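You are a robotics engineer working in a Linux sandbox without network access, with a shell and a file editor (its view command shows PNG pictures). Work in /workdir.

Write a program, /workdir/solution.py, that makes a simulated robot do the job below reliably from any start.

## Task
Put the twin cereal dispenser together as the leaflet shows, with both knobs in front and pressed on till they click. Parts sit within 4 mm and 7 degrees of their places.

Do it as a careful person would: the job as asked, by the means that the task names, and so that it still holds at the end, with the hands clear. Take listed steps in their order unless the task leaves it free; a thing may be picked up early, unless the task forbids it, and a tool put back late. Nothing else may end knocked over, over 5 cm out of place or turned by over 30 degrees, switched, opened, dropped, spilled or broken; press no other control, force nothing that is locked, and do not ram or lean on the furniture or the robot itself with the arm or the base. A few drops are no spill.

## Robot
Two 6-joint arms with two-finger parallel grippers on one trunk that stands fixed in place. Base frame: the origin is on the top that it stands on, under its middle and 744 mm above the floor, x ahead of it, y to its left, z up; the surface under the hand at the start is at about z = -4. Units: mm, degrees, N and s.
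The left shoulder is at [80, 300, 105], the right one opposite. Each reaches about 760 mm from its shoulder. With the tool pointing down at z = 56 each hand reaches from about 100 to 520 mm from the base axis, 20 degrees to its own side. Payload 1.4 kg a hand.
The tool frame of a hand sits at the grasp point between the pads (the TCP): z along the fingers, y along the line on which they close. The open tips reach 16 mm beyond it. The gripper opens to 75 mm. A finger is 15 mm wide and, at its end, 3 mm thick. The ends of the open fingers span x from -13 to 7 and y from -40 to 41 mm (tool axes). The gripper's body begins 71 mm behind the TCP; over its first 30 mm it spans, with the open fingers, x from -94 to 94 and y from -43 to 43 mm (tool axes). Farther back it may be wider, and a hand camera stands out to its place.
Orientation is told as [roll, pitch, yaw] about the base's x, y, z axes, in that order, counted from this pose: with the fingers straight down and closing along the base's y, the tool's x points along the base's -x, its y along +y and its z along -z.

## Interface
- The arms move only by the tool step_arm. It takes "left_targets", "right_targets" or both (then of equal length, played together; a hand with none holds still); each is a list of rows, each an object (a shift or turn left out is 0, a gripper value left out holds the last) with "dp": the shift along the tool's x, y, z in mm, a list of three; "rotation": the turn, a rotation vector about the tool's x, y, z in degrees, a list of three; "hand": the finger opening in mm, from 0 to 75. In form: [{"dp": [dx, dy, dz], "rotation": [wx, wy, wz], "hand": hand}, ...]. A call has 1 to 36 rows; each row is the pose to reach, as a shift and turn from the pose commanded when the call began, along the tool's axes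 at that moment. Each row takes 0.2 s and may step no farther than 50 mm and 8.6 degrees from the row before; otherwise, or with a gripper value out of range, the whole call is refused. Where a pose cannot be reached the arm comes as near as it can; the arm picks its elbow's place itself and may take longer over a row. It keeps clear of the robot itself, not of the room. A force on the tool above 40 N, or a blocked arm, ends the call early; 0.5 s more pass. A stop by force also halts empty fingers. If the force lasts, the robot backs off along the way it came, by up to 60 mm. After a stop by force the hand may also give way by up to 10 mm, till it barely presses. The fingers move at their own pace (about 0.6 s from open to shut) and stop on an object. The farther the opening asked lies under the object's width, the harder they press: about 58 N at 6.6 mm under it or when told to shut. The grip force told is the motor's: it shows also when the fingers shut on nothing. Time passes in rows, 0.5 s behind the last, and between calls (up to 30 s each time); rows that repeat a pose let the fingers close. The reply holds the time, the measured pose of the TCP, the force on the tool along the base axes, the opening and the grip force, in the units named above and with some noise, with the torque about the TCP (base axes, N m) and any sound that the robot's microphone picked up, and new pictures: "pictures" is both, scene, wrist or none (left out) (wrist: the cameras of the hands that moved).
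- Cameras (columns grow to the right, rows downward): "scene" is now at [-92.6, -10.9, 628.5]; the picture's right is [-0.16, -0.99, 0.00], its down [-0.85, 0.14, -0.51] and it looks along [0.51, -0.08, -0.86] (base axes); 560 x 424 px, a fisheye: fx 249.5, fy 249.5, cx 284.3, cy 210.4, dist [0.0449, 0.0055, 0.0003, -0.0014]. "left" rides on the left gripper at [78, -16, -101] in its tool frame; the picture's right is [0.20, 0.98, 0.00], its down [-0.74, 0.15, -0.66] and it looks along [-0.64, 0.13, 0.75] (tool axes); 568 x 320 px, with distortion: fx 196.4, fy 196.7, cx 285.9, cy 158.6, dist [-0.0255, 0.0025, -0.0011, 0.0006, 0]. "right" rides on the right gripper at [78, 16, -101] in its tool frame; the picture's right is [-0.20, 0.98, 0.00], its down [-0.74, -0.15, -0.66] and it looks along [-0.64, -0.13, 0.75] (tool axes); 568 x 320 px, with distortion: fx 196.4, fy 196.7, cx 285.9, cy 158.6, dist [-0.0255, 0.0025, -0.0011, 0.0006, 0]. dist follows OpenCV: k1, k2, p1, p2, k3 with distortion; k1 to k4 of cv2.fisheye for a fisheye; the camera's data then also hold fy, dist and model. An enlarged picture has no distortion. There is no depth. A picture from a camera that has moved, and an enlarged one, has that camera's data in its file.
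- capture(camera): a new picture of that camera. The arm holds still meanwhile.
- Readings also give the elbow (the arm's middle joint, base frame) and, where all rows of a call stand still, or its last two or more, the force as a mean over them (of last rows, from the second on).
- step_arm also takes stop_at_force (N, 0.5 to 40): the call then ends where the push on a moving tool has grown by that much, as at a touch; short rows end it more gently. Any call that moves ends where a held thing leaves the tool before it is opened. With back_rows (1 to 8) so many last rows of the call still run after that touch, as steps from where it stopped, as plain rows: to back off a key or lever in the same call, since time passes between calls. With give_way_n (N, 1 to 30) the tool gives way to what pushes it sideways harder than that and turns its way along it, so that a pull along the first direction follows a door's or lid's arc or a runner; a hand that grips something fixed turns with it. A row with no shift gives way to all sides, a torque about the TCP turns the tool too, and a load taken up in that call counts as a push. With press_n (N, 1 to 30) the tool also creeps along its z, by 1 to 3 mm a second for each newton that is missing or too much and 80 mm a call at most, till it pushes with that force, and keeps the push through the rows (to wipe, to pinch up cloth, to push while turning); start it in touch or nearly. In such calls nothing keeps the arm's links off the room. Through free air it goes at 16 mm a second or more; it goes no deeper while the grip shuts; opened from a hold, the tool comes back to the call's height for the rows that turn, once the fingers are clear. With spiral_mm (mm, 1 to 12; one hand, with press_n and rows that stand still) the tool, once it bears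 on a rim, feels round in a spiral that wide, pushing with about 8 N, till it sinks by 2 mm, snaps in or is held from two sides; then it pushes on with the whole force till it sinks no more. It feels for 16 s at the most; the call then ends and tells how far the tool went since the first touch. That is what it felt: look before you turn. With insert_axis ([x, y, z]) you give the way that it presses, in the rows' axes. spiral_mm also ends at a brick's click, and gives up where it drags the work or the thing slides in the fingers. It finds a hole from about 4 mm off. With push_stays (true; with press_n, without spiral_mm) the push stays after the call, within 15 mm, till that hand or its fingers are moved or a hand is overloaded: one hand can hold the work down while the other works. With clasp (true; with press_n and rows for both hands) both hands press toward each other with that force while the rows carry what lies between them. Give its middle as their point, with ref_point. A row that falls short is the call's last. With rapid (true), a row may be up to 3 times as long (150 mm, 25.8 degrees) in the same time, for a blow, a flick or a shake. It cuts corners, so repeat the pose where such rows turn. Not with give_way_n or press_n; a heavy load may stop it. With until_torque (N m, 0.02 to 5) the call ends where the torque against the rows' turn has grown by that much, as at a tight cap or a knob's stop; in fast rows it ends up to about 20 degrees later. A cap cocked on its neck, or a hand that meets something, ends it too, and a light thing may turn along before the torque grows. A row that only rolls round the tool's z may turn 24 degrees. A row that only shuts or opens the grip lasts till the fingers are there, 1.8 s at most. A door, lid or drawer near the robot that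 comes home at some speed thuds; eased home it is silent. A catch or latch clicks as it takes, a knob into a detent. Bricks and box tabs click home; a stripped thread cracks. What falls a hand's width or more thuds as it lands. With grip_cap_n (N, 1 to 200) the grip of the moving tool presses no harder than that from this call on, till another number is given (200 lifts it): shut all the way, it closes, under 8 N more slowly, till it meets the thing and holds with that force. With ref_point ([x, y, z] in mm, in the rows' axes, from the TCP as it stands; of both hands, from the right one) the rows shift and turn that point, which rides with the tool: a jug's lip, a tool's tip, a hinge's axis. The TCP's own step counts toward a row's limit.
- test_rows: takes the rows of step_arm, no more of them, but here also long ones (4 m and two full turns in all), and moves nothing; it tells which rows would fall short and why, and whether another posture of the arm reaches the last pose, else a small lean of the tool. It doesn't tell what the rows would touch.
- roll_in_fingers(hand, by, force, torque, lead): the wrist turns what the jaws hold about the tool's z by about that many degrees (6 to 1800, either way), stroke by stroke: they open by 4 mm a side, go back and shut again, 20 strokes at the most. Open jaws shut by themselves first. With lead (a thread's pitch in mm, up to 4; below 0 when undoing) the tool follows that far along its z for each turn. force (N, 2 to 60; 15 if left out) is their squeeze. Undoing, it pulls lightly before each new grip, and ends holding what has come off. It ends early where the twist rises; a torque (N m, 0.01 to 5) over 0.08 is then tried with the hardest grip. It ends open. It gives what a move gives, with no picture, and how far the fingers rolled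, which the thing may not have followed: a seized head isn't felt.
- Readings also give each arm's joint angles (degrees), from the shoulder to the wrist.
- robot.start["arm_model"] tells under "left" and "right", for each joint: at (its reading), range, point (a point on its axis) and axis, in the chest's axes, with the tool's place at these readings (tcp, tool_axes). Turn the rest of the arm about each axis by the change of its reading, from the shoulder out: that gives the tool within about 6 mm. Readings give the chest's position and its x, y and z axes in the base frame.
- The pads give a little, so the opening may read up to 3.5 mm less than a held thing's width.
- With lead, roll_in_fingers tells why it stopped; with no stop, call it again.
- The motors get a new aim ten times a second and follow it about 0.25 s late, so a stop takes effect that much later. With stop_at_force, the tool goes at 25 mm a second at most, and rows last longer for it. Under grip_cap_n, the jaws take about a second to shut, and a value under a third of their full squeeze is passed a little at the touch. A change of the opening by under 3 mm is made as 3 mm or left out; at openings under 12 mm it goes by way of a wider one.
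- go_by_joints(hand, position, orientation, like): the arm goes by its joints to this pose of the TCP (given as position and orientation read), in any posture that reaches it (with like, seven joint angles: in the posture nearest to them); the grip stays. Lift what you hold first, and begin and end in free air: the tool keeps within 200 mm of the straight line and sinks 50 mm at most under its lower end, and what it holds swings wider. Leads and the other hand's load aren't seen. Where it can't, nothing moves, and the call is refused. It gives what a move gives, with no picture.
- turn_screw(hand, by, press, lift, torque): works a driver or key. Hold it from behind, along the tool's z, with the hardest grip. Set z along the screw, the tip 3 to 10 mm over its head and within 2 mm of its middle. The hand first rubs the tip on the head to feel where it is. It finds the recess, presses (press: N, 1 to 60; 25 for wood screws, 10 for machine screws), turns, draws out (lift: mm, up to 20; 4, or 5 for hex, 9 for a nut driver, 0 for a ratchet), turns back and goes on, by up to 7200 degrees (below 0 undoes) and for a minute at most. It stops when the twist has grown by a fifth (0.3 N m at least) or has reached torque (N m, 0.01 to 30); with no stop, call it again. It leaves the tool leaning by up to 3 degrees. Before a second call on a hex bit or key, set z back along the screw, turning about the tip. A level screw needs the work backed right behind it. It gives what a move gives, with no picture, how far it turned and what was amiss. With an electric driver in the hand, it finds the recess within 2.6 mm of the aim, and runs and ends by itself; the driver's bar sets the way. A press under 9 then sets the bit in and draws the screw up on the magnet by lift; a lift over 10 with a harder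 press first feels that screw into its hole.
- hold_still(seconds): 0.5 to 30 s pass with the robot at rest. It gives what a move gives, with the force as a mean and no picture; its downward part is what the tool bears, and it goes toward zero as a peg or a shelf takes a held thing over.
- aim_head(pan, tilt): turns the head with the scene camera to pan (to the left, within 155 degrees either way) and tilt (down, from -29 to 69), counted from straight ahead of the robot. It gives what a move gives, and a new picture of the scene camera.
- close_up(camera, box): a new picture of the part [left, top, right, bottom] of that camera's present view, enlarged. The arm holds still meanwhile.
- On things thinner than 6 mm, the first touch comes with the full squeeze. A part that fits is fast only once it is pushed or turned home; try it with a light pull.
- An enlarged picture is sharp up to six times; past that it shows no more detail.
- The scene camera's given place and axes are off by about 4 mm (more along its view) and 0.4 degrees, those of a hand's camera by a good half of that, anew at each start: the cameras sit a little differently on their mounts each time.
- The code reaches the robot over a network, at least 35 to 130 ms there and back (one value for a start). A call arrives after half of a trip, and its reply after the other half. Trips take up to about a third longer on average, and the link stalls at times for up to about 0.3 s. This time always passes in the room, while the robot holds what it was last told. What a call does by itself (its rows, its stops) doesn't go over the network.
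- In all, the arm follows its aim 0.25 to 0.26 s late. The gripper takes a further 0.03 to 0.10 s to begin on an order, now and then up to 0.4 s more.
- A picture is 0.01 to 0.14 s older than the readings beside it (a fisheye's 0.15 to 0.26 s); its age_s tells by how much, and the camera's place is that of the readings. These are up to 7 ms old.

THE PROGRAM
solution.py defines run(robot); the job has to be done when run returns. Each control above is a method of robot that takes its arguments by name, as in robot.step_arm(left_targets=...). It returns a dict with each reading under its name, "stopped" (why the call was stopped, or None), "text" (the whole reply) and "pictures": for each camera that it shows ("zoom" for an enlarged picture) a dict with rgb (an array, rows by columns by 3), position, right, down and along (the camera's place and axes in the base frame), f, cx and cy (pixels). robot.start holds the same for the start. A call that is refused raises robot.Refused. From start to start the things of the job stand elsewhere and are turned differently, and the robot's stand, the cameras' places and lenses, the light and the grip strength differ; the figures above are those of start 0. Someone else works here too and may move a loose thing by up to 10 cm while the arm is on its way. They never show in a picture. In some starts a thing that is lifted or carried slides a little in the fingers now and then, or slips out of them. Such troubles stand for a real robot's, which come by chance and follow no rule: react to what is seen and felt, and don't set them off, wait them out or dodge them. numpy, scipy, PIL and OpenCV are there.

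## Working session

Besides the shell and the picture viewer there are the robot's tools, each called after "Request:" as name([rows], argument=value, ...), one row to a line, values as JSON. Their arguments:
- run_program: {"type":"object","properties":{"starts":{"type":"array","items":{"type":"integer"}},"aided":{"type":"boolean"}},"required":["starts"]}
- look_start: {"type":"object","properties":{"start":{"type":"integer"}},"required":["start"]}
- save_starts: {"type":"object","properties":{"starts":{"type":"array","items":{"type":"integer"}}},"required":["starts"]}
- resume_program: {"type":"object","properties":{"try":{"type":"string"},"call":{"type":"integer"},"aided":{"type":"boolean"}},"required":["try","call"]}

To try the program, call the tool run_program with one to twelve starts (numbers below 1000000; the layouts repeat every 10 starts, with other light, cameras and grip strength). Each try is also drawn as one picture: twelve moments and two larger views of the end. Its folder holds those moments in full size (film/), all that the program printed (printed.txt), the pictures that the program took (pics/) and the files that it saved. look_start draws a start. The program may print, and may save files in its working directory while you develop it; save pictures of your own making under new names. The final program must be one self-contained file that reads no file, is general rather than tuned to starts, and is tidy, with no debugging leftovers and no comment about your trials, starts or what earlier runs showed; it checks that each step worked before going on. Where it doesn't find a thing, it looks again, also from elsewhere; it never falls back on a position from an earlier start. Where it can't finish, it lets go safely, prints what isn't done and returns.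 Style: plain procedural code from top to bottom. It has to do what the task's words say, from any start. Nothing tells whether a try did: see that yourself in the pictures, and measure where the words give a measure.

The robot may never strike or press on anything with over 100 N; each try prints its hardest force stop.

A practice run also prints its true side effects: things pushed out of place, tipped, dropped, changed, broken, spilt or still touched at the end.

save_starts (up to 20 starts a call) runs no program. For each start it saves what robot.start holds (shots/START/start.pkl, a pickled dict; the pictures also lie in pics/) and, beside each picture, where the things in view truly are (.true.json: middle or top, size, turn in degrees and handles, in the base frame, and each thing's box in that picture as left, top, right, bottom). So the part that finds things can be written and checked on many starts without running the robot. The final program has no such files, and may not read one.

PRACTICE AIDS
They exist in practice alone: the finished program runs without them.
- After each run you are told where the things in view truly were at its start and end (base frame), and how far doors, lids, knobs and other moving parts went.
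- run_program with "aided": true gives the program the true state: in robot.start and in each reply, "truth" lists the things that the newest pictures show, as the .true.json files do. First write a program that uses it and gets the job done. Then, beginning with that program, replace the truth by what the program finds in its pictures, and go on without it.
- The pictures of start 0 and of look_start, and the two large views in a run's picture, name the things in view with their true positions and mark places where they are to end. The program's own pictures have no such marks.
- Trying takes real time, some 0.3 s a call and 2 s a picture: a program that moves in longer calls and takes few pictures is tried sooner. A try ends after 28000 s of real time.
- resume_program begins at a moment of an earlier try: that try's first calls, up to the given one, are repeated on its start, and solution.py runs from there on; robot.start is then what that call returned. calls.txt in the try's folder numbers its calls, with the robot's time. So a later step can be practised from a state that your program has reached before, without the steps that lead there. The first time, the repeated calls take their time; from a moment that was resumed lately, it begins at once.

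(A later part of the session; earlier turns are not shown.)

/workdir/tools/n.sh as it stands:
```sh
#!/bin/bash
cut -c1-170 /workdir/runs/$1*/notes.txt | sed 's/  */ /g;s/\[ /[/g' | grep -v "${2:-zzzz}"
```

Request:
run_program(starts=[230,231,232,233,234,235,236,237,238,259,248,244])

```text
start 230: the program ran to its end; ended at 1008 s after 711 calls; force stops 0; side effects: none; picture: runs/028_start230/film.png
truly, at the start (base frame, mm): dispenser stand middle [381.0, 75.0, 55.0], turned -99.0 degrees; dispenser chute middle [241.0, 307.0, 30.0], turned -138.0 degrees; paddle wheel middle [259.0, 401.0, 19.0], turned -76.0 degrees; cereal hopper middle [442.0, 312.0, 74.0], turned -94.0 degrees; hopper lid middle [459.0, 490.0, 15.0], turned -101.0 degrees; dispenser chute middle [140.0, 16.0, 30.0], turned -61.0 degrees; paddle wheel middle [222.0, -106.0, 19.0], turned -116.0 degrees; cereal hopper middle [389.0, -148.0, 74.0], turned -110.0 degrees; hopper lid middle [394.0, -343.0, 15.0], turned -85.0 degrees; dispenser knob middle [306.0, 492.0, 15.0], turned -114.0 degrees; dispenser knob middle [233.0, -220.0, 15.0], turned -130.0 degrees; oatmeal box middle [639.0, -340.0, 84.0], turned -102.0 degrees; oatmeal box middle [609.0, -487.0, 84.0], turned -102.0 degrees; cereal dispenser leaflet middle [694.0, 391.0, 131.0], turned -100.0 degrees
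truly, at the end (base frame, mm): dispenser stand middle [382.0, 75.0, 55.0], turned -99.0 degrees; dispenser chute middle [384.0, 140.0, 125.0], turned -99.0 degrees; paddle wheel middle [378.0, 140.0, 139.0], turned -99.0 degrees; cereal hopper middle [384.0, 140.0, 223.0], turned -98.0 degrees; hopper lid middle [384.0, 140.0, 307.0], turned -98.0 degrees; dispenser chute middle [365.0, 13.0, 125.0], turned -99.0 degrees; paddle wheel middle [359.0, 15.0, 139.0], turned -99.0 degrees; cereal hopper middle [365.0, 14.0, 223.0], turned -99.0 degrees; hopper lid middle [365.0, 14.0, 307.0], turned -99.0 degrees; dispenser knob middle [339.0, 146.0, 139.0], turned -99.0 degrees; dispenser knob middle [319.0, 21.0, 139.0], turned -99.0 degrees

start 231: the program ran to its end; ended at 3418 s after 12580 calls; force stops 0; side effects: none; picture: runs/028_start231/film.png
truly, at the start (base frame, mm): dispenser stand middle [370.0, 101.0, 50.0], turned -86.0 degrees; dispenser chute middle [172.0, 202.0, 24.0], turned -105.0 degrees; paddle wheel middle [248.0, 323.0, 14.0], turned -106.0 degrees; cereal hopper middle [398.0, 322.0, 68.0], turned -88.0 degrees; hopper lid middle [380.0, 520.0, 10.0], turned -95.0 degrees; dispenser chute middle [226.0, -50.0, 24.0], turned -79.0 degrees; paddle wheel middle [269.0, -184.0, 14.0], turned -116.0 degrees; cereal hopper middle [451.0, -122.0, 68.0], turned -84.0 degrees; hopper lid middle [517.0, -274.0, 10.0], turned -57.0 degrees; dispenser knob middle [128.0, 442.0, 9.0], turned -88.0 degrees; dispenser knob middle [393.0, -330.0, 9.0], turned -89.0 degrees; cereal dispenser leaflet middle [634.0, 403.0, 126.0], turned -87.0 degrees; oatmeal box middle [733.0, -233.0, 78.0], turned -88.0 degrees; oatmeal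 box middle [739.0, -383.0, 78.0], turned -88.0 degrees
truly, at the end (base frame, mm): dispenser stand middle [370.0, 101.0, 50.0], turned -86.0 degrees; dispenser chute middle [359.0, 165.0, 119.0], turned -86.0 degrees; paddle wheel middle [352.0, 164.0, 133.0], turned -87.0 degrees; cereal hopper middle [459.0, 465.0, 56.0], turned -22.0 degrees; hopper lid middle [380.0, 520.0, 10.0], turned -95.0 degrees; dispenser chute middle [367.0, 37.0, 119.0], turned -86.0 degrees; paddle wheel middle [361.0, 36.0, 133.0], turned -86.0 degrees; cereal hopper middle [359.0, 165.0, 217.0], turned -86.0 degrees; hopper lid middle [517.0, -274.0, 10.0], turned -57.0 degrees; dispenser knob middle [312.0, 162.0, 133.0], turned -87.0 degrees; dispenser knob middle [321.0, 33.0, 133.0], turned -86.0 degrees
Trying again: the left arm stopped: out of reach.
Trying again: the left arm stopped: stopped in row 6 (left hand): the held thing left the tool; the commanded pose is now the measured one.
Trying again: a hopper is not where it was.
Trying again: a hopper lies so that no hand can take it.
Trying again: a hopper is not where it was.
Trying again: a hopper lies so that no hand can take it.
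Trying again: a hopper lies so that no hand can take it.
Trying again: a hopper is not where it was.
Trying again: a hopper lies so that no hand can take it.
Trying again: a hopper lies so that no hand can take it.
Trying again: a hopper lies so that no hand can take it.
Trying again: a hopper is not where it was.
Trying again: a hopper lies so that no hand can take it.
Trying again: a hopper lies so that no hand can take it.
Trying again: a hopper lies so that no hand can take it.
Trying again: a hopper lies so that no hand can take it.
Trying again: a hopper lies so that no hand can take it.
Trying again: a hopper is not where it was.
Not done: the hoppers, lids, as a hopper could not be seated.

start 232: the program ran to its end; ended at 2234 s after 6573 calls; force stops 0; side effects: none; picture: runs/028_start232/film.png
truly, at the start (base frame, mm): dispenser stand middle [383.0, 61.0, 51.0], turned -96.0 degrees; dispenser chute middle [233.0, 219.0, 26.0], turned -79.0 degrees; paddle wheel middle [359.0, 329.0, 15.0], turned -69.0 degrees; cereal hopper middle [528.0, 256.0, 70.0], turned -116.0 degrees; hopper lid middle [548.0, 442.0, 11.0], turned -130.0 degrees; dispenser chute middle [189.0, -77.0, 26.0], turned -110.0 degrees; paddle wheel middle [154.0, -149.0, 15.0], turned -103.0 degrees; cereal hopper middle [363.0, -174.0, 70.0], turned -116.0 degrees; hopper lid middle [314.0, -322.0, 11.0], turned -101.0 degrees; dispenser knob middle [350.0, 422.0, 11.0], turned -102.0 degrees; dispenser knob middle [114.0, -204.0, 11.0], turned -94.0 degrees; oatmeal box middle [637.0, -375.0, 80.0], turned -105.0 degrees; oatmeal box middle [598.0, -520.0, 80.0], turned -105.0 degrees; cereal dispenser leaflet middle [741.0, 307.0, 127.0], turned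 -102.0 degrees
truly, at the end (base frame, mm): dispenser stand middle [383.0, 61.0, 51.0], turned -96.0 degrees; dispenser chute middle [383.0, 125.0, 121.0], turned -97.0 degrees; paddle wheel middle [376.0, 126.0, 134.0], turned -97.0 degrees; cereal hopper middle [382.0, 125.0, 219.0], turned -97.0 degrees; hopper lid middle [369.0, -1.0, 303.0], turned -97.0 degrees; dispenser chute middle [369.0, -2.0, 121.0], turned -96.0 degrees; paddle wheel middle [363.0, -1.0, 134.0], turned -96.0 degrees; cereal hopper middle [369.0, -2.0, 219.0], turned -97.0 degrees; hopper lid middle [382.0, 126.0, 303.0], turned -97.0 degrees; dispenser knob middle [337.0, 131.0, 134.0], turned -97.0 degrees; dispenser knob middle [323.0, 3.0, 134.0], turned 84.0 degrees
Trying again: a chute is not where it was.
Trying again: the left arm stopped: stopped in row 4 (left hand): the held thing left the tool; the commanded pose is now the measured one.
Trying again: the left arm stopped: stopped in row 17 (left hand): the held thing left the tool; the commanded pose is now the measured one.
Trying again: a knob is not where it was.
Trying again: a hopper is not where it was.
Trying again: a lid is not where it was.
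Trying again: a lid lies so that no hand can take it.
Trying again: a lid lies so that no hand can take it.
Trying again: a lid lies so that no hand can take it.
Trying again: the left arm stopped: stopped in row 17 (left hand): the held thing left the tool; the commanded pose is now the measured one.
Trying again: a lid lies so that no hand can take it.
Trying again: a lid lies so that no hand can take it.
Trying again: a lid is not where it was.
Trying again: a lid lies so that no hand can take it.
Trying again: a lid lies so that no hand can take it.
Trying again: a lid lies so that no hand can take it.
Trying again: a lid lies so that no hand can take it.

start 233: the program ran to its end; ended at 1101 s after 786 calls; force stops 0; side effects: none; picture: runs/028_start233/film.png
truly, at the start (base frame, mm): dispenser stand middle [412.0, 86.0, 47.0], turned -93.0 degrees; dispenser chute middle [219.0, 258.0, 21.0], turned -70.0 degrees; cereal hopper middle [428.0, 330.0, 65.0], turned -82.0 degrees; hopper lid middle [411.0, 514.0, 7.0], turned -100.0 degrees; dispenser chute middle [185.0, -42.0, 21.0], turned -92.0 degrees; paddle wheel middle [247.0, -131.0, 11.0], turned -61.0 degrees; cereal hopper middle [390.0, -141.0, 65.0], turned -97.0 degrees; hopper lid middle [440.0, -295.0, 7.0], turned -115.0 degrees; dispenser knob middle [315.0, 370.0, 7.0], turned -84.0 degrees; dispenser knob middle [319.0, -311.0, 7.0], turned -67.0 degrees; cereal dispenser leaflet middle [657.0, 467.0, 123.0], turned -94.0 degrees; oatmeal box middle [704.0, -270.0, 75.0], turned -91.0 degrees; oatmeal box middle [702.0, -420.0, 75.0], turned -91.0 degrees
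truly, at the end (base frame, mm): dispenser stand middle [412.0, 86.0, 47.0], turned -93.0 degrees; dispenser chute middle [408.0, 151.0, 116.0], turned -93.0 degrees; paddle wheel middle [402.0, 152.0, 130.0], turned -94.0 degrees; cereal hopper middle [408.0, 152.0, 214.0], turned -93.0 degrees; hopper lid middle [408.0, 153.0, 299.0], turned -93.0 degrees; dispenser chute middle [402.0, 23.0, 116.0], turned -92.0 degrees; paddle wheel middle [396.0, 23.0, 130.0], turned -92.0 degrees; cereal hopper middle [402.0, 24.0, 214.0], turned -93.0 degrees; hopper lid middle [403.0, 24.0, 299.0], turned -93.0 degrees; dispenser knob middle [362.0, 154.0, 130.0], turned -94.0 degrees; dispenser knob middle [356.0, 25.0, 130.0], turned -92.0 degrees

start 234: the simulator could not run this start; take another

start 235: the program ran to its end; ended at 1137 s after 993 calls; force stops 0; side effects: none; picture: runs/028_start235/film.png
truly, at the start (base frame, mm): dispenser stand middle [399.0, 96.0, 49.0], turned -77.0 degrees; dispenser chute middle [170.0, 224.0, 24.0], turned -108.0 degrees; paddle wheel middle [203.0, 334.0, 13.0], turned -88.0 degrees; cereal hopper middle [389.0, 324.0, 68.0], turned -81.0 degrees; hopper lid middle [359.0, 466.0, 9.0], turned -59.0 degrees; dispenser chute middle [246.0, -1.0, 24.0], turned -104.0 degrees; paddle wheel middle [243.0, -167.0, 13.0], turned -64.0 degrees; cereal hopper middle [450.0, -134.0, 68.0], turned -77.0 degrees; hopper lid middle [529.0, -263.0, 9.0], turned -74.0 degrees; dispenser knob middle [182.0, 461.0, 9.0], turned -92.0 degrees; dispenser knob middle [265.0, -244.0, 9.0], turned -79.0 degrees; cereal dispenser leaflet middle [580.0, 472.0, 125.0], turned -77.0 degrees; oatmeal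 box middle [763.0, -218.0, 78.0], turned -81.0 degrees; oatmeal box middle [787.0, -366.0, 78.0], turned -81.0 degrees
truly, at the end (base frame, mm): dispenser stand middle [399.0, 96.0, 49.0], turned -77.0 degrees; dispenser chute middle [377.0, 158.0, 119.0], turned -77.0 degrees; paddle wheel middle [371.0, 157.0, 133.0], turned -77.0 degrees; cereal hopper middle [378.0, 158.0, 217.0], turned -77.0 degrees; hopper lid middle [378.0, 158.0, 301.0], turned -77.0 degrees; dispenser chute middle [407.0, 33.0, 119.0], turned -77.0 degrees; paddle wheel middle [401.0, 31.0, 133.0], turned -77.0 degrees; cereal hopper middle [407.0, 33.0, 217.0], turned -77.0 degrees; hopper lid middle [407.0, 33.0, 301.0], turned -77.0 degrees; dispenser knob middle [332.0, 147.0, 133.0], turned -77.0 degrees; dispenser knob middle [362.0, 22.0, 133.0], turned -77.0 degrees

start 236: the program ran to its end; ended at 1084 s after 771 calls; force stops 0; side effects: none; picture: runs/028_start236/film.png
truly, at the start (base frame, mm): dispenser stand middle [410.0, 60.0, 53.0], turned -103.0 degrees; dispenser chute middle [289.0, 212.0, 27.0], turned -133.0 degrees; paddle wheel middle [229.0, 370.0, 17.0], turned -110.0 degrees; cereal hopper middle [465.0, 280.0, 71.0], turned -95.0 degrees; hopper lid middle [524.0, 464.0, 13.0], turned -108.0 degrees; dispenser chute middle [186.0, -85.0, 27.0], turned -55.0 degrees; paddle wheel middle [281.0, -162.0, 17.0], turned -124.0 degrees; cereal hopper middle [430.0, -169.0, 71.0], turned -110.0 degrees; hopper lid middle [339.0, -338.0, 13.0], turned -78.0 degrees; dispenser knob middle [381.0, 493.0, 12.0], turned -105.0 degrees; dispenser knob middle [173.0, -264.0, 12.0], turned -98.0 degrees; oatmeal box middle [668.0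, -346.0, 81.0], turned -101.0 degrees; oatmeal box middle [639.0, -493.0, 81.0], turned -101.0 degrees; cereal dispenser leaflet middle [700.0, 330.0, 129.0], turned -103.0 degrees
truly, at the end (base frame, mm): dispenser stand middle [410.0, 60.0, 53.0], turned -103.0 degrees; dispenser chute middle [418.0, 125.0, 122.0], turned -103.0 degrees; paddle wheel middle [412.0, 126.0, 136.0], turned -103.0 degrees; cereal hopper middle [418.0, 124.0, 220.0], turned -103.0 degrees; hopper lid middle [418.0, 125.0, 305.0], turned -104.0 degrees; dispenser chute middle [388.0, 0.0, 122.0], turned -103.0 degrees; paddle wheel middle [382.0, 1.0, 136.0], turned -104.0 degrees; cereal hopper middle [389.0, 0.0, 220.0], turned -104.0 degrees; hopper lid middle [389.0, 0.0, 305.0], turned -104.0 degrees; dispenser knob middle [373.0, 135.0, 136.0], turned -103.0 degrees; dispenser knob middle [343.0, 10.0, 136.0], turned -104.0 degrees

start 237: the program ran to its end; ended at 974 s after 652 calls; force stops 0; side effects: none; picture: runs/028_start237/film.png
truly, at the start (base frame, mm): dispenser stand middle [382.0, 61.0, 47.0], turned -104.0 degrees; dispenser chute middle [201.0, 240.0, 21.0], turned -132.0 degrees; paddle wheel middle [318.0, 347.0, 11.0], turned -98.0 degrees; cereal hopper middle [446.0, 271.0, 65.0], turned -103.0 degrees; hopper lid middle [475.0, 455.0, 7.0], turned -111.0 degrees; dispenser chute middle [230.0, -123.0, 21.0], turned -50.0 degrees; paddle wheel middle [211.0, -215.0, 11.0], turned -84.0 degrees; cereal hopper middle [430.0, -174.0, 65.0], turned -109.0 degrees; hopper lid middle [394.0, -357.0, 7.0], turned -122.0 degrees; dispenser knob middle [368.0, 426.0, 7.0], turned -92.0 degrees; dispenser knob middle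 [224.0, -306.0, 7.0], turned -125.0 degrees; oatmeal box middle [666.0, -344.0, 75.0], turned -99.0 degrees; oatmeal box middle [643.0, -492.0, 75.0], turned -99.0 degrees
truly, at the end (base frame, mm): dispenser stand middle [382.0, 61.0, 47.0], turned -104.0 degrees; dispenser chute middle [391.0, 125.0, 116.0], turned -104.0 degrees; paddle wheel middle [385.0, 126.0, 130.0], turned -104.0 degrees; cereal hopper middle [391.0, 125.0, 214.0], turned -104.0 degrees; hopper lid middle [391.0, 125.0, 299.0], turned -104.0 degrees; dispenser chute middle [360.0, 1.0, 116.0], turned -104.0 degrees; paddle wheel middle [354.0, 3.0, 130.0], turned -104.0 degrees; cereal hopper middle [360.0, 1.0, 214.0], turned -105.0 degrees; hopper lid middle [360.0, 2.0, 299.0], turned -105.0 degrees; dispenser knob middle [346.0, 136.0, 130.0], turned -104.0 degrees; dispenser knob middle [315.0, 13.0, 130.0], turned -104.0 degrees
Trying again: a chute is not where it was.

start 238: the program ran to its end; ended at 1209 s after 818 calls; force stops 0; side effects: none; picture: runs/028_start238/film.png
truly, at the start (base frame, mm): dispenser stand middle [380.0, 36.0, 48.0], turned -100.0 degrees; dispenser chute middle [357.0, 251.0, 23.0], turned -123.0 degrees; paddle wheel middle [225.0, 333.0, 12.0], turned -94.0 degrees; cereal hopper middle [497.0, 258.0, 67.0], turned -111.0 degrees; hopper lid middle [533.0, 425.0, 8.0], turned -94.0 degrees; dispenser chute middle [323.0, -166.0, 23.0], turned -121.0 degrees; paddle wheel middle [138.0, -113.0, 12.0], turned -115.0 degrees; cereal hopper middle [463.0, -211.0, 67.0], turned -108.0 degrees; hopper lid middle [286.0, -360.0, 8.0], turned -132.0 degrees; dispenser knob middle [425.0, 466.0, 8.0], turned -68.0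 degrees; dispenser knob middle [233.0, -224.0, 8.0], turned -77.0 degrees; oatmeal box middle [623.0, -393.0, 77.0], turned -105.0 degrees; oatmeal box middle [584.0, -538.0, 77.0], turned -105.0 degrees
truly, at the end (base frame, mm): dispenser stand middle [380.0, 36.0, 48.0], turned -100.0 degrees; dispenser chute middle [384.0, 101.0, 118.0], turned -100.0 degrees; paddle wheel middle [378.0, 102.0, 131.0], turned -100.0 degrees; cereal hopper middle [384.0, 100.0, 216.0], turned -100.0 degrees; hopper lid middle [385.0, 101.0, 300.0], turned -100.0 degrees; dispenser chute middle [361.0, -25.0, 118.0], turned -100.0 degrees; paddle wheel middle [355.0, -24.0, 131.0], turned -100.0 degrees; cereal hopper middle [361.0, -25.0, 216.0], turned -100.0 degrees; hopper lid middle [362.0, -25.0, 300.0], turned -100.0 degrees; dispenser knob middle [339.0, 109.0, 131.0], turned -100.0 degrees; dispenser knob middle [316.0, -17.0, 131.0], turned -100.0 degrees

start 259: the program ran to its end; ended at 1275 s after 1475 calls; force stops 0; side effects: none; picture: runs/028_start259/film.png
truly, at the start (base frame, mm): dispenser stand middle [391.0, 188.0, 48.0], turned -86.0 degrees; dispenser chute middle [161.0, 310.0, 23.0], turned -84.0 degrees; paddle wheel middle [223.0, 415.0, 12.0], turned -69.0 degrees; cereal hopper middle [377.0, 408.0, 67.0], turned -78.0 degrees; hopper lid middle [364.0, 608.0, 8.0], turned -128.0 degrees; dispenser chute middle [127.0, 39.0, 23.0], turned -61.0 degrees; paddle wheel middle [192.0, -97.0, 12.0], turned -89.0 degrees; cereal hopper middle [387.0, -34.0, 67.0], turned -85.0 degrees; hopper lid middle [365.0, -169.0, 8.0], turned -91.0 degrees; dispenser knob middle [188.0, 527.0, 8.0], turned -56.0 degrees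; dispenser knob middle [266.0, -185.0, 8.0], turned -67.0 degrees; oatmeal box middle [694.0, -302.0, 77.0], turned -87.0 degrees; oatmeal box middle [685.0, -152.0, 77.0], turned -87.0 degrees; cereal dispenser leaflet middle [589.0, 461.0, 124.0], turned -81.0 degrees
truly, at the end (base frame, mm): dispenser stand middle [391.0, 188.0, 48.0], turned -86.0 degrees; dispenser chute middle [379.0, 252.0, 118.0], turned -86.0 degrees; paddle wheel middle [373.0, 252.0, 132.0], turned -86.0 degrees; cereal hopper middle [380.0, 252.0, 216.0], turned -86.0 degrees; hopper lid middle [380.0, 252.0, 300.0], turned -86.0 degrees; dispenser chute middle [388.0, 125.0, 118.0], turned -86.0 degrees; paddle wheel middle [382.0, 125.0, 132.0], turned -86.0 degrees; cereal hopper middle [388.0, 125.0, 216.0], turned -86.0 degrees; hopper lid middle [388.0, 125.0, 300.0], turned -86.0 degrees; dispenser knob middle [333.0, 249.0, 132.0], turned -86.0 degrees; dispenser knob middle [342.0, 122.0, 132.0], turned -86.0 degrees
Trying again: the fingers did not get hold of the chute.

start 248: the program did not end by itself; ended at 54 s after 40 calls; force stops 0; side effects: none; picture: runs/028_start248/film.png
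truly, at the start (base frame, mm): dispenser stand middle [380.0, 36.0, 47.0], turned -100.0 degrees; dispenser chute middle [357.0, 251.0, 21.0], turned -123.0 degrees; paddle wheel middle [225.0, 333.0, 11.0], turned -94.0 degrees; cereal hopper middle [497.0, 258.0, 65.0], turned -111.0 degrees; hopper lid middle [533.0, 425.0, 7.0], turned -94.0 degrees; dispenser chute middle [323.0, -166.0, 21.0], turned -121.0 degrees; paddle wheel middle [138.0, -113.0, 11.0], turned -115.0 degrees; cereal hopper middle [463.0, -211.0, 65.0], turned -108.0 degrees; hopper lid middle [286.0, -360.0, 7.0], turned -132.0 degrees; dispenser knob middle [425.0, 466.0, 7.0], turned -68.0 degrees; dispenser knob middle [233.0, -224.0, 7.0], turned -77.0 degrees; oatmeal box middle [623.0, -393.0, 75.0], turned -105.0 degrees; oatmeal box middle [584.0, -538.0, 75.0], turned -105.0 degrees
truly, at the end (base frame, mm): dispenser stand middle [380.0, 36.0, 47.0], turned -100.0 degrees; dispenser chute middle [357.0, 251.0, 21.0], turned -123.0 degrees; paddle wheel middle [225.0, 333.0, 11.0], turned -94.0 degrees; cereal hopper middle [497.0, 258.0, 65.0], turned -111.0 degrees; hopper lid middle [533.0, 425.0, 7.0], turned -94.0 degrees; dispenser chute middle [323.0, -166.0, 21.0], turned -121.0 degrees; paddle wheel middle [138.0, -113.0, 11.0], turned -115.0 degrees; cereal hopper middle [463.0, -211.0, 65.0], turned -108.0 degrees; hopper lid middle [286.0, -360.0, 7.0], turned -132.0 degrees; dispenser knob middle [425.0, 466.0, 7.0], turned -68.0 degrees; dispenser knob middle [233.0, -224.0, 7.0], turned -77.0 degrees

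start 244: the program ran to its end; ended at 1206 s after 790 calls; force stops 0; side effects: none; picture: runs/028_start244/film.png
truly, at the start (base frame, mm): dispenser stand middle [448.0, 81.0, 47.0], turned -91.0 degrees; dispenser chute middle [221.0, 197.0, 21.0], turned -128.0 degrees; paddle wheel middle [282.0, 379.0, 11.0], turned -118.0 degrees; cereal hopper middle [467.0, 320.0, 65.0], turned -114.0 degrees; hopper lid middle [473.0, 502.0, 7.0], turned -111.0 degrees; dispenser chute middle [232.0, -99.0, 21.0], turned -91.0 degrees; paddle wheel middle [324.0, -133.0, 11.0], turned -109.0 degrees; cereal hopper middle [504.0, -165.0, 65.0], turned -107.0 degrees; hopper lid middle [338.0, -281.0, 7.0], turned -102.0 degrees; dispenser knob middle [324.0, 467.0, 7.0], turned -123.0 degrees; dispenser knob middle [213.0, -274.0, 7.0], turned -82.0 degrees; oatmeal box middle [656.0, -327.0, 75.0], turned -102.0 degrees; oatmeal box middle [626.0, -473.0, 75.0], turned -102.0 degrees; cereal dispenser leaflet middle [688.0, 432.0, 123.0], turned -104.0 degrees
truly, at the end (base frame, mm): dispenser stand middle [449.0, 81.0, 47.0], turned -91.0 degrees; dispenser chute middle [442.0, 146.0, 116.0], turned -91.0 degrees; paddle wheel middle [436.0, 146.0, 130.0], turned -91.0 degrees; cereal hopper middle [442.0, 146.0, 214.0], turned -91.0 degrees; hopper lid middle [442.0, 147.0, 299.0], turned -91.0 degrees; dispenser chute middle [440.0, 18.0, 116.0], turned -91.0 degrees; paddle wheel middle [434.0, 19.0, 130.0], turned -91.0 degrees; cereal hopper middle [441.0, 18.0, 214.0], turned -90.0 degrees; hopper lid middle [441.0, 18.0, 299.0], turned -91.0 degrees; dispenser knob middle [396.0, 147.0, 130.0], turned -91.0 degrees; dispenser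 knob middle [394.0, 19.0, 130.0], turned 89.0 degrees
Trying again: the left arm stopped: stopped in row 12 (left hand): the held thing left the tool; the commanded pose is now the measured one.
Trying again: the right arm stopped: stopped in row 11 (right hand): the held thing left the tool; the commanded pose is now the measured one.
Trying again: the left arm stopped: stopped in row 11 (left hand): the held thing left the tool; the commanded pose is now the measured one.
```

```bash
cd /workdir; ls -la runs/028_start248 runs/028_start234 2>&1 | head -30; cat runs/028_start248/printed.txt; tail -5 runs/028_start248/calls.txt; ls -l --time-style=full-iso runs/028_start248/pics | tail -4; for s in 230 231 232 233 235 236 237 238 259 244; do echo $s $(tail -1 runs/028_start$s/notes.txt) $(stat -c %y runs/028_start$s/film.png); done
```

```text
ls: cannot access 'runs/028_start234': No such file or directory
runs/028_start248:
total 1260
drwxr-xr-x  4 agent agent    4096 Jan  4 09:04 .
drwxr-xr-x 95 agent agent    4096 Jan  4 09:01 ..
-rw-r--r--  1 agent agent     752 Jan  1  1970 calls.txt
drwxr-xr-x  2 agent agent    4096 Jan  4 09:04 film
-rw-r--r--  1 agent agent 1175716 Jan  1  1970 film.png
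drwxr-xr-x  2 agent agent    4096 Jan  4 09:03 pics
-rw-r--r--  1 agent agent       0 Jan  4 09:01 printed.txt
-rw-r--r--  1 agent agent   87916 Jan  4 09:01 solution.py
36 53.0 s close_up
37 53.1 s close_up
38 53.3 s close_up
39 53.4 s close_up
40 53.6 s close_up
-rw-r--r-- 1 agent agent    193 1970-01-01 00:00:00.000000000 +0000 044_zoom.json
-rw-r--r-- 1 agent agent 383723 1970-01-01 00:00:00.000000000 +0000 044_zoom.png
-rw-r--r-- 1 agent agent    193 1970-01-01 00:00:00.000000000 +0000 045_zoom.json
-rw-r--r-- 1 agent agent 388271 1970-01-01 00:00:00.000000000 +0000 045_zoom.png
230 711 1008s real 1614 cpu 168 1970-01-01 00:00:00.000000000 +0000
231 12580 3418s real 5932 cpu 1375 1970-01-01 00:00:00.000000000 +0000
232 6573 2234s real 4076 cpu 724 1970-01-01 00:00:00.000000000 +0000
233 786 1101s real 1745 cpu 202 1970-01-01 00:00:00.000000000 +0000
235 993 1137s real 1836 cpu 190 1970-01-01 00:00:00.000000000 +0000
236 771 1084s real 1781 cpu 178 1970-01-01 00:00:00.000000000 +0000
237 652 974s real 1572 cpu 181 1970-01-01 00:00:00.000000000 +0000
238 818 1209s real 1898 cpu 184 1970-01-01 00:00:00.000000000 +0000
259 1475 1275s real 2020 cpu 214 1970-01-01 00:00:00.000000000 +0000
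244 790 1206s real 1931 cpu 260 1970-01-01 00:00:00.000000000 +0000
```

```bash
cd /workdir && tools/n.sh 028_start231 'camfit' | awk '/plan hopper/{p=1} p' | awk '!/best_fit/ || ($4=="hopper" && $5>0.35)' | grep -v 'glide\|line_up\|CHECK' | cut -c1-150 | head -70
```

```text
575 720s plan hopper left 13.46 45.00 [407. 322.] [368. 164. 149.]
577 725s measure hopper True 0.79 d [-0.3 -0.6 0. 0. 0. 0.1] l[-2.4 -0.2 0.5 0.1 -0.3 -0.3]
580 730s measure hopper True 0.78 d [0.5 0.6 0. 0. 0. 0.3] l[-0.6 1.2 0.6 -0. 0. -0.1]
582 733s measure hopper True 0.66 d [-1.1 0.1 0. 0. 0. 0.6] l[-0. 0.2 0.3 -0. 0.1 0. ]
584 735s measure hopper True 0.64 d [-0. -0.1 0. 0. 0. -0.3] l[-0.1 0.3 -0.1 -0. -0.1 -0. ]
585 736s gap 0 3.00
587 739s measure hopper True 0.65 d [1.2 0.1 -0.1 0.1 -0.2 -0.2] l[0.7 -0.2 0.5 0. 0.1 -0. ]
588 742s REPLY step_arm stopped in row 6 (left hand): the held thing left the tool; the commanded pose is now the measured one {}
588 742s SETBACK the left arm stopped: stopped in row 6 (left hand): the held thing left the tool; the commanded pose is now the measured one
590 746s gap 12.00 11.80
594 751s best_fit hopper 0.70 [461. -123. 0.] 6 [0. 0. 1.]
608 751s plan hopper left 11.54 52.50 [461. -123.] [368. 164. 149.]
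611 782s measure hopper True 0.81 d [0.3 0. 0. 0. 0. 0.2] l[-0.7 0. -1. -0.2 0.1 0.4]
615 790s measure hopper True 0.78 d [0.5 0.2 0. 0. 0. 0.6] l[1.3 -1.8 -0.7 0.1 -0. 0. ]
622 810s measure hopper True 0.86 d [-0.3 -1. 0. 0. 0. -1.3] l[-1. 0.7 -0.3 0. -0.2 -0.3]
625 815s measure hopper True 0.76 d [-0.2 -0.3 0. 0. 0. -0.3] l[-0.2 -0.2 0.2 0. 0.1 -0. ]
626 816s gap 0 3.00
628 818s measure hopper True 0.86 d [-2.3 0.2 -0.8 0.1 1. -0.2] l[0.4 0.7 1. -0.3 0.1 0.3]
631 834s watching True [43. 23. 56. 70. -27. -36.]
634 834s measure hopper True 0.59 d [-1.7 -0.5 -0.2 0.2 -0.1 -0.6] l[-1.4 -0.1 -1.8 0.3 -1.1 -0.1] r[-1.7 -0.3 -4. 0.9 -0.1 -0.7]
639 839s measure hopper True 0.57 d [-0.7 -0. -0. 0. 0.1 0. ] l[-0.1 0.2 -0.2 -0.1 -0.1 0.1] r[-0.1 -0. -0.7 0. 0. 0.1]
647 850s measure hopper True 0.59 d [0.1 -0.2 -0.1 -0.2 0.1 0.1] l[0.3 -0.1 0.3 0. 0.1 -0.1] r[0. 0. 0. 0. 0. 0.]
648 854s down hopper [-0.05 -0.64 0.72 -0.5 -0.8 0.06] [-0.5 -0.7 2.6]
651 854s measure hopper True 0.62 d [0.7 0.2 0.1 0. -0.1 -0.1] l[0.2 1. -0. -0.1 -0. -0. ] r[-0.2 -0.2 0.1 0.1 -0. -0. ]
651 854s short 0.83
653 857s gap 15.50 15.90
657 860s measure stand True 0.61 d [-0.4 -0.3 0. 0. 0. 0. ] l[1.1 -1.3 0.3 0.3 0.6 0.1] r[0.2 0.2 -0.1 0. 0. 0.1]
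657 860s seated hopper [0.26 0.04 0.05 0.4 -0.12 0.32] 0.61 0.55
709 960s best_fit hopper 0.36 [577. -384. 55.] -3 [-1. 0. 0.]
1103 973s plan hopper right -19.90 147.50 [578. -388.] [160. -10. 55.]
1106 1009s measure hopper False 0.29 d [0. 0. 0. 0. 0. 0.]
1107 1010s gap 81.80 74.70
1108 1012s SETBACK a hopper is not where it was
1162 1101s best_fit hopper 0.38 [622. 249. 55.] 90 [-1. 0. 0.]
2060 1115s SETBACK a hopper lies so that no hand can take it
2080 1214s best_fit hopper 0.38 [555. -264. 55.] 6 [-1. 0. 0.]
2551 1227s plan hopper right -19.19 137.50 [555. -264.] [272. -282. 55.]
2554 1273s measure hopper False 0.27 d [0. 0. 0. 0. 0. 0.]
2555 1274s gap 81.80 74.70
2556 1276s SETBACK a hopper is not where it was
2621 1384s best_fit hopper 0.36 [624. 363. 150.] -87 [0. 0. -1.]
3406 1397s SETBACK a hopper lies so that no hand can take it
3456 1543s best_fit hopper 0.37 [607. 407. 55.] -86 [-1. -0. 0.]
3457 1543s best_fit hopper 0.36 [622. 249. 55.] 89 [-1. 0. 0.]
3469 1559s best_fit hopper 0.37 [626. 158. 55.] 93 [-1. -0. 0.]
3475 1559s best_fit hopper 0.39 [637. 339. 55.] -98 [-1. 0. 0.]
4295 1571s SETBACK a hopper lies so that no hand can take it
4315 1663s best_fit hopper 0.39 [563. -259. 55.] 4 [-1. 0. 0.]
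4649 1675s plan hopper right -12.03 130.00 [563. -259.] [283. -285. 55.]
4652 1707s measure hopper False 0.27 d [0. 0. 0. 0. 0. 0.]
4652 1707s measure hopper False 0.25 d [0. 0. 0. 0. 0. 0.]
4653 1708s gap 81.80 74.70
4654 1710s SETBACK a hopper is not where it was
4673 1743s best_fit hopper 0.37 [611. -184. 55.] -82 [-1. 0. 0.]
4676 1743s best_fit hopper 0.37 [566. -394. 55.] 5 [-1. -0. 0.]
5508 1755s SETBACK a hopper lies so that no hand can take it
5594 1966s best_fit hopper 0.41 [669. -473. 55.] 99 [-1. -0. 0.]
5641 2051s best_fit hopper 0.36 [638. 470. 55.] 97 [-1. -0. 0.]
6426 2066s SETBACK a hopper lies so that no hand can take it
6476 2217s best_fit hopper 0.48 [613. 256. 55.] 91 [-1. 0. 0.]
6477 2217s best_fit hopper 0.60 [616. 260. 55.] 92 [-1. -0. 0.]
7420 2228s SETBACK a hopper lies so that no hand can take it
7437 2330s best_fit hopper 0.42 [544. -392. 55.] 4 [-1. 0. 0.]
7438 2330s best_fit hopper 0.37 [559. -392. 55.] 4 [-1. 0. 0.]
7847 2342s plan hopper right -16.32 130.00 [559. -392.] [271. -321. 55.]
7850 2383s measure hopper False 0.30 d [0. 0. 0. 0. 0. 0.]
7851 2384s gap 81.80 74.70
7852 2386s SETBACK a hopper is not where it was
7903 2471s best_fit hopper 0.37 [553. -226. 55.] 2 [-1. -0. 0.]
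7914 2489s best_fit hopper 0.37 [620. 522. 55.] 131 [-1. -0. 0.]
```

View /workdir/runs/028_start231/film.png

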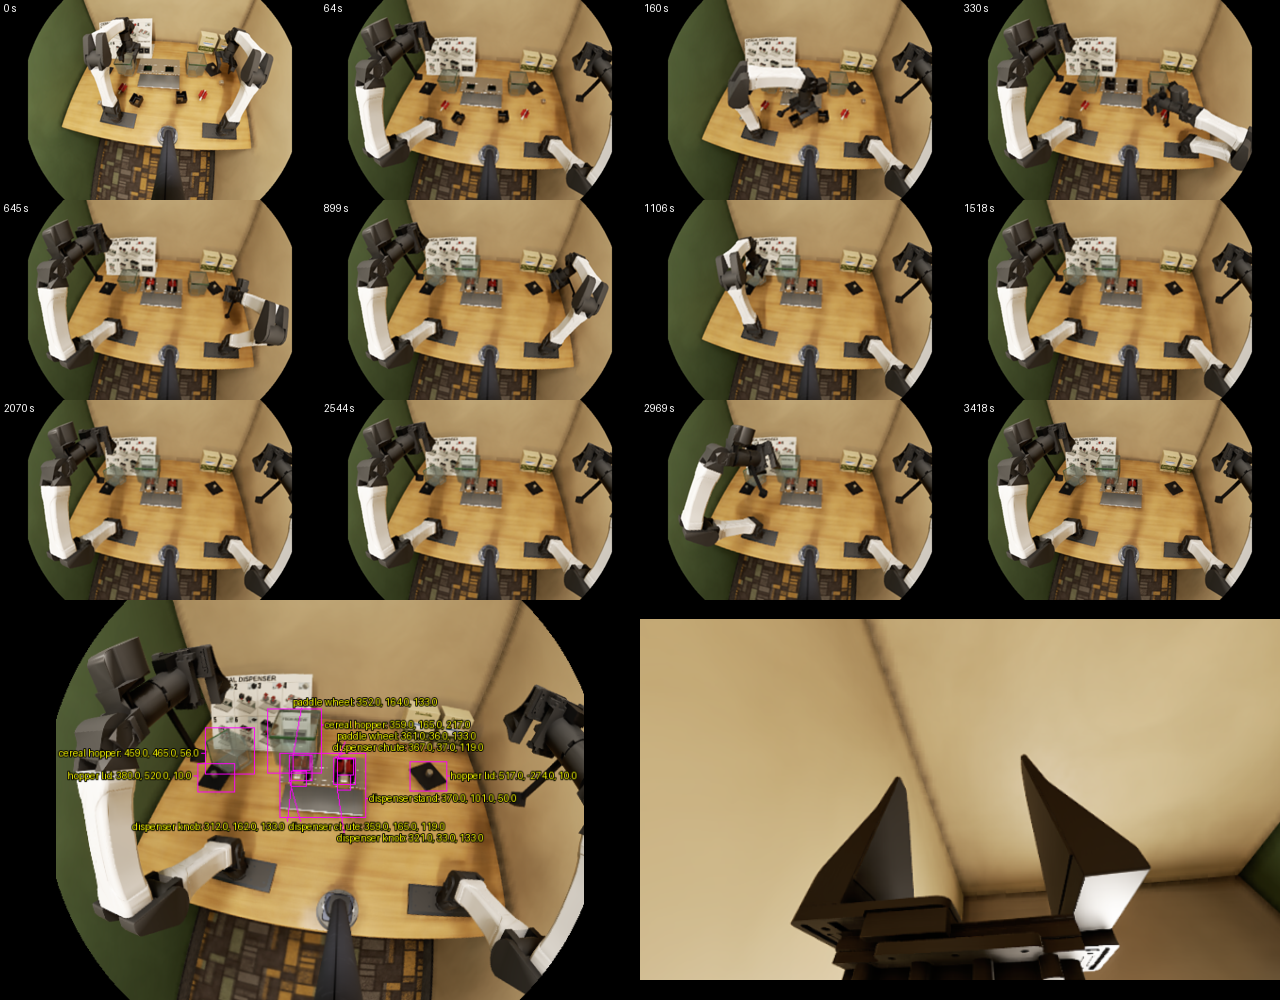

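```bash
cd /workdir; ls; ls src tools dev; wc -l src/*; ls runs 2>/dev/null | tail -20
```

```text
dev
pics
runs
shots
solution.py
src
start0
tools
v
dev:
armfit.py
armfit2.py
armfit3.py
body.pkl
bodyF.pkl
bundle.py
cands.pkl
cands2.pkl
cue.py
exp1.py
exp2.py
exp3.py
exp4.py
exphead.py
final.py
finger.py
hop.py
kin0.py
knobfits.pkl
knobviews.py
kp.py
m0.py
m1.py
m2.py
m3.py
m4.py
m5.py
m6.py
m_gap.py
models.py
shapefit.py
t1.py
t10.py
t11.py
t12.py
t13.py
t14.py
t15.py
t16.py
t17.py
t18.py
t19.py
t2.py
t20.py
t21.py
t22.py
t23.py
t3.py
t4.py
t5.py
t6.py
t7.py
t8.py
t9.py
t_find.py
t_plan.py
views.pkl
wrap.py

src:
a_geom.py
b_shapes.py
c_parts.py
d_fit.py
e_arm.py
f_robot.py
g_find.py
h_plan.py
i_move.py
j_job.py

tools:
dv.py
ed.py
final.py
ld.py
mk.sh
mont.py
n.sh
   64 src/a_geom.py
   72 src/b_shapes.py
   68 src/c_parts.py
  184 src/d_fit.py
  103 src/e_arm.py
  142 src/f_robot.py
  209 src/g_find.py
  256 src/h_plan.py
  176 src/i_move.py
  424 src/j_job.py
 1698 total
025_start223
025_start224
025_start225
025_start226
025_start227
025_start228
025_start249
026_start224
027_start224
028_start230
028_start231
028_start232
028_start233
028_start235
028_start236
028_start237
028_start238
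028_start244
028_start248
028_start259
```

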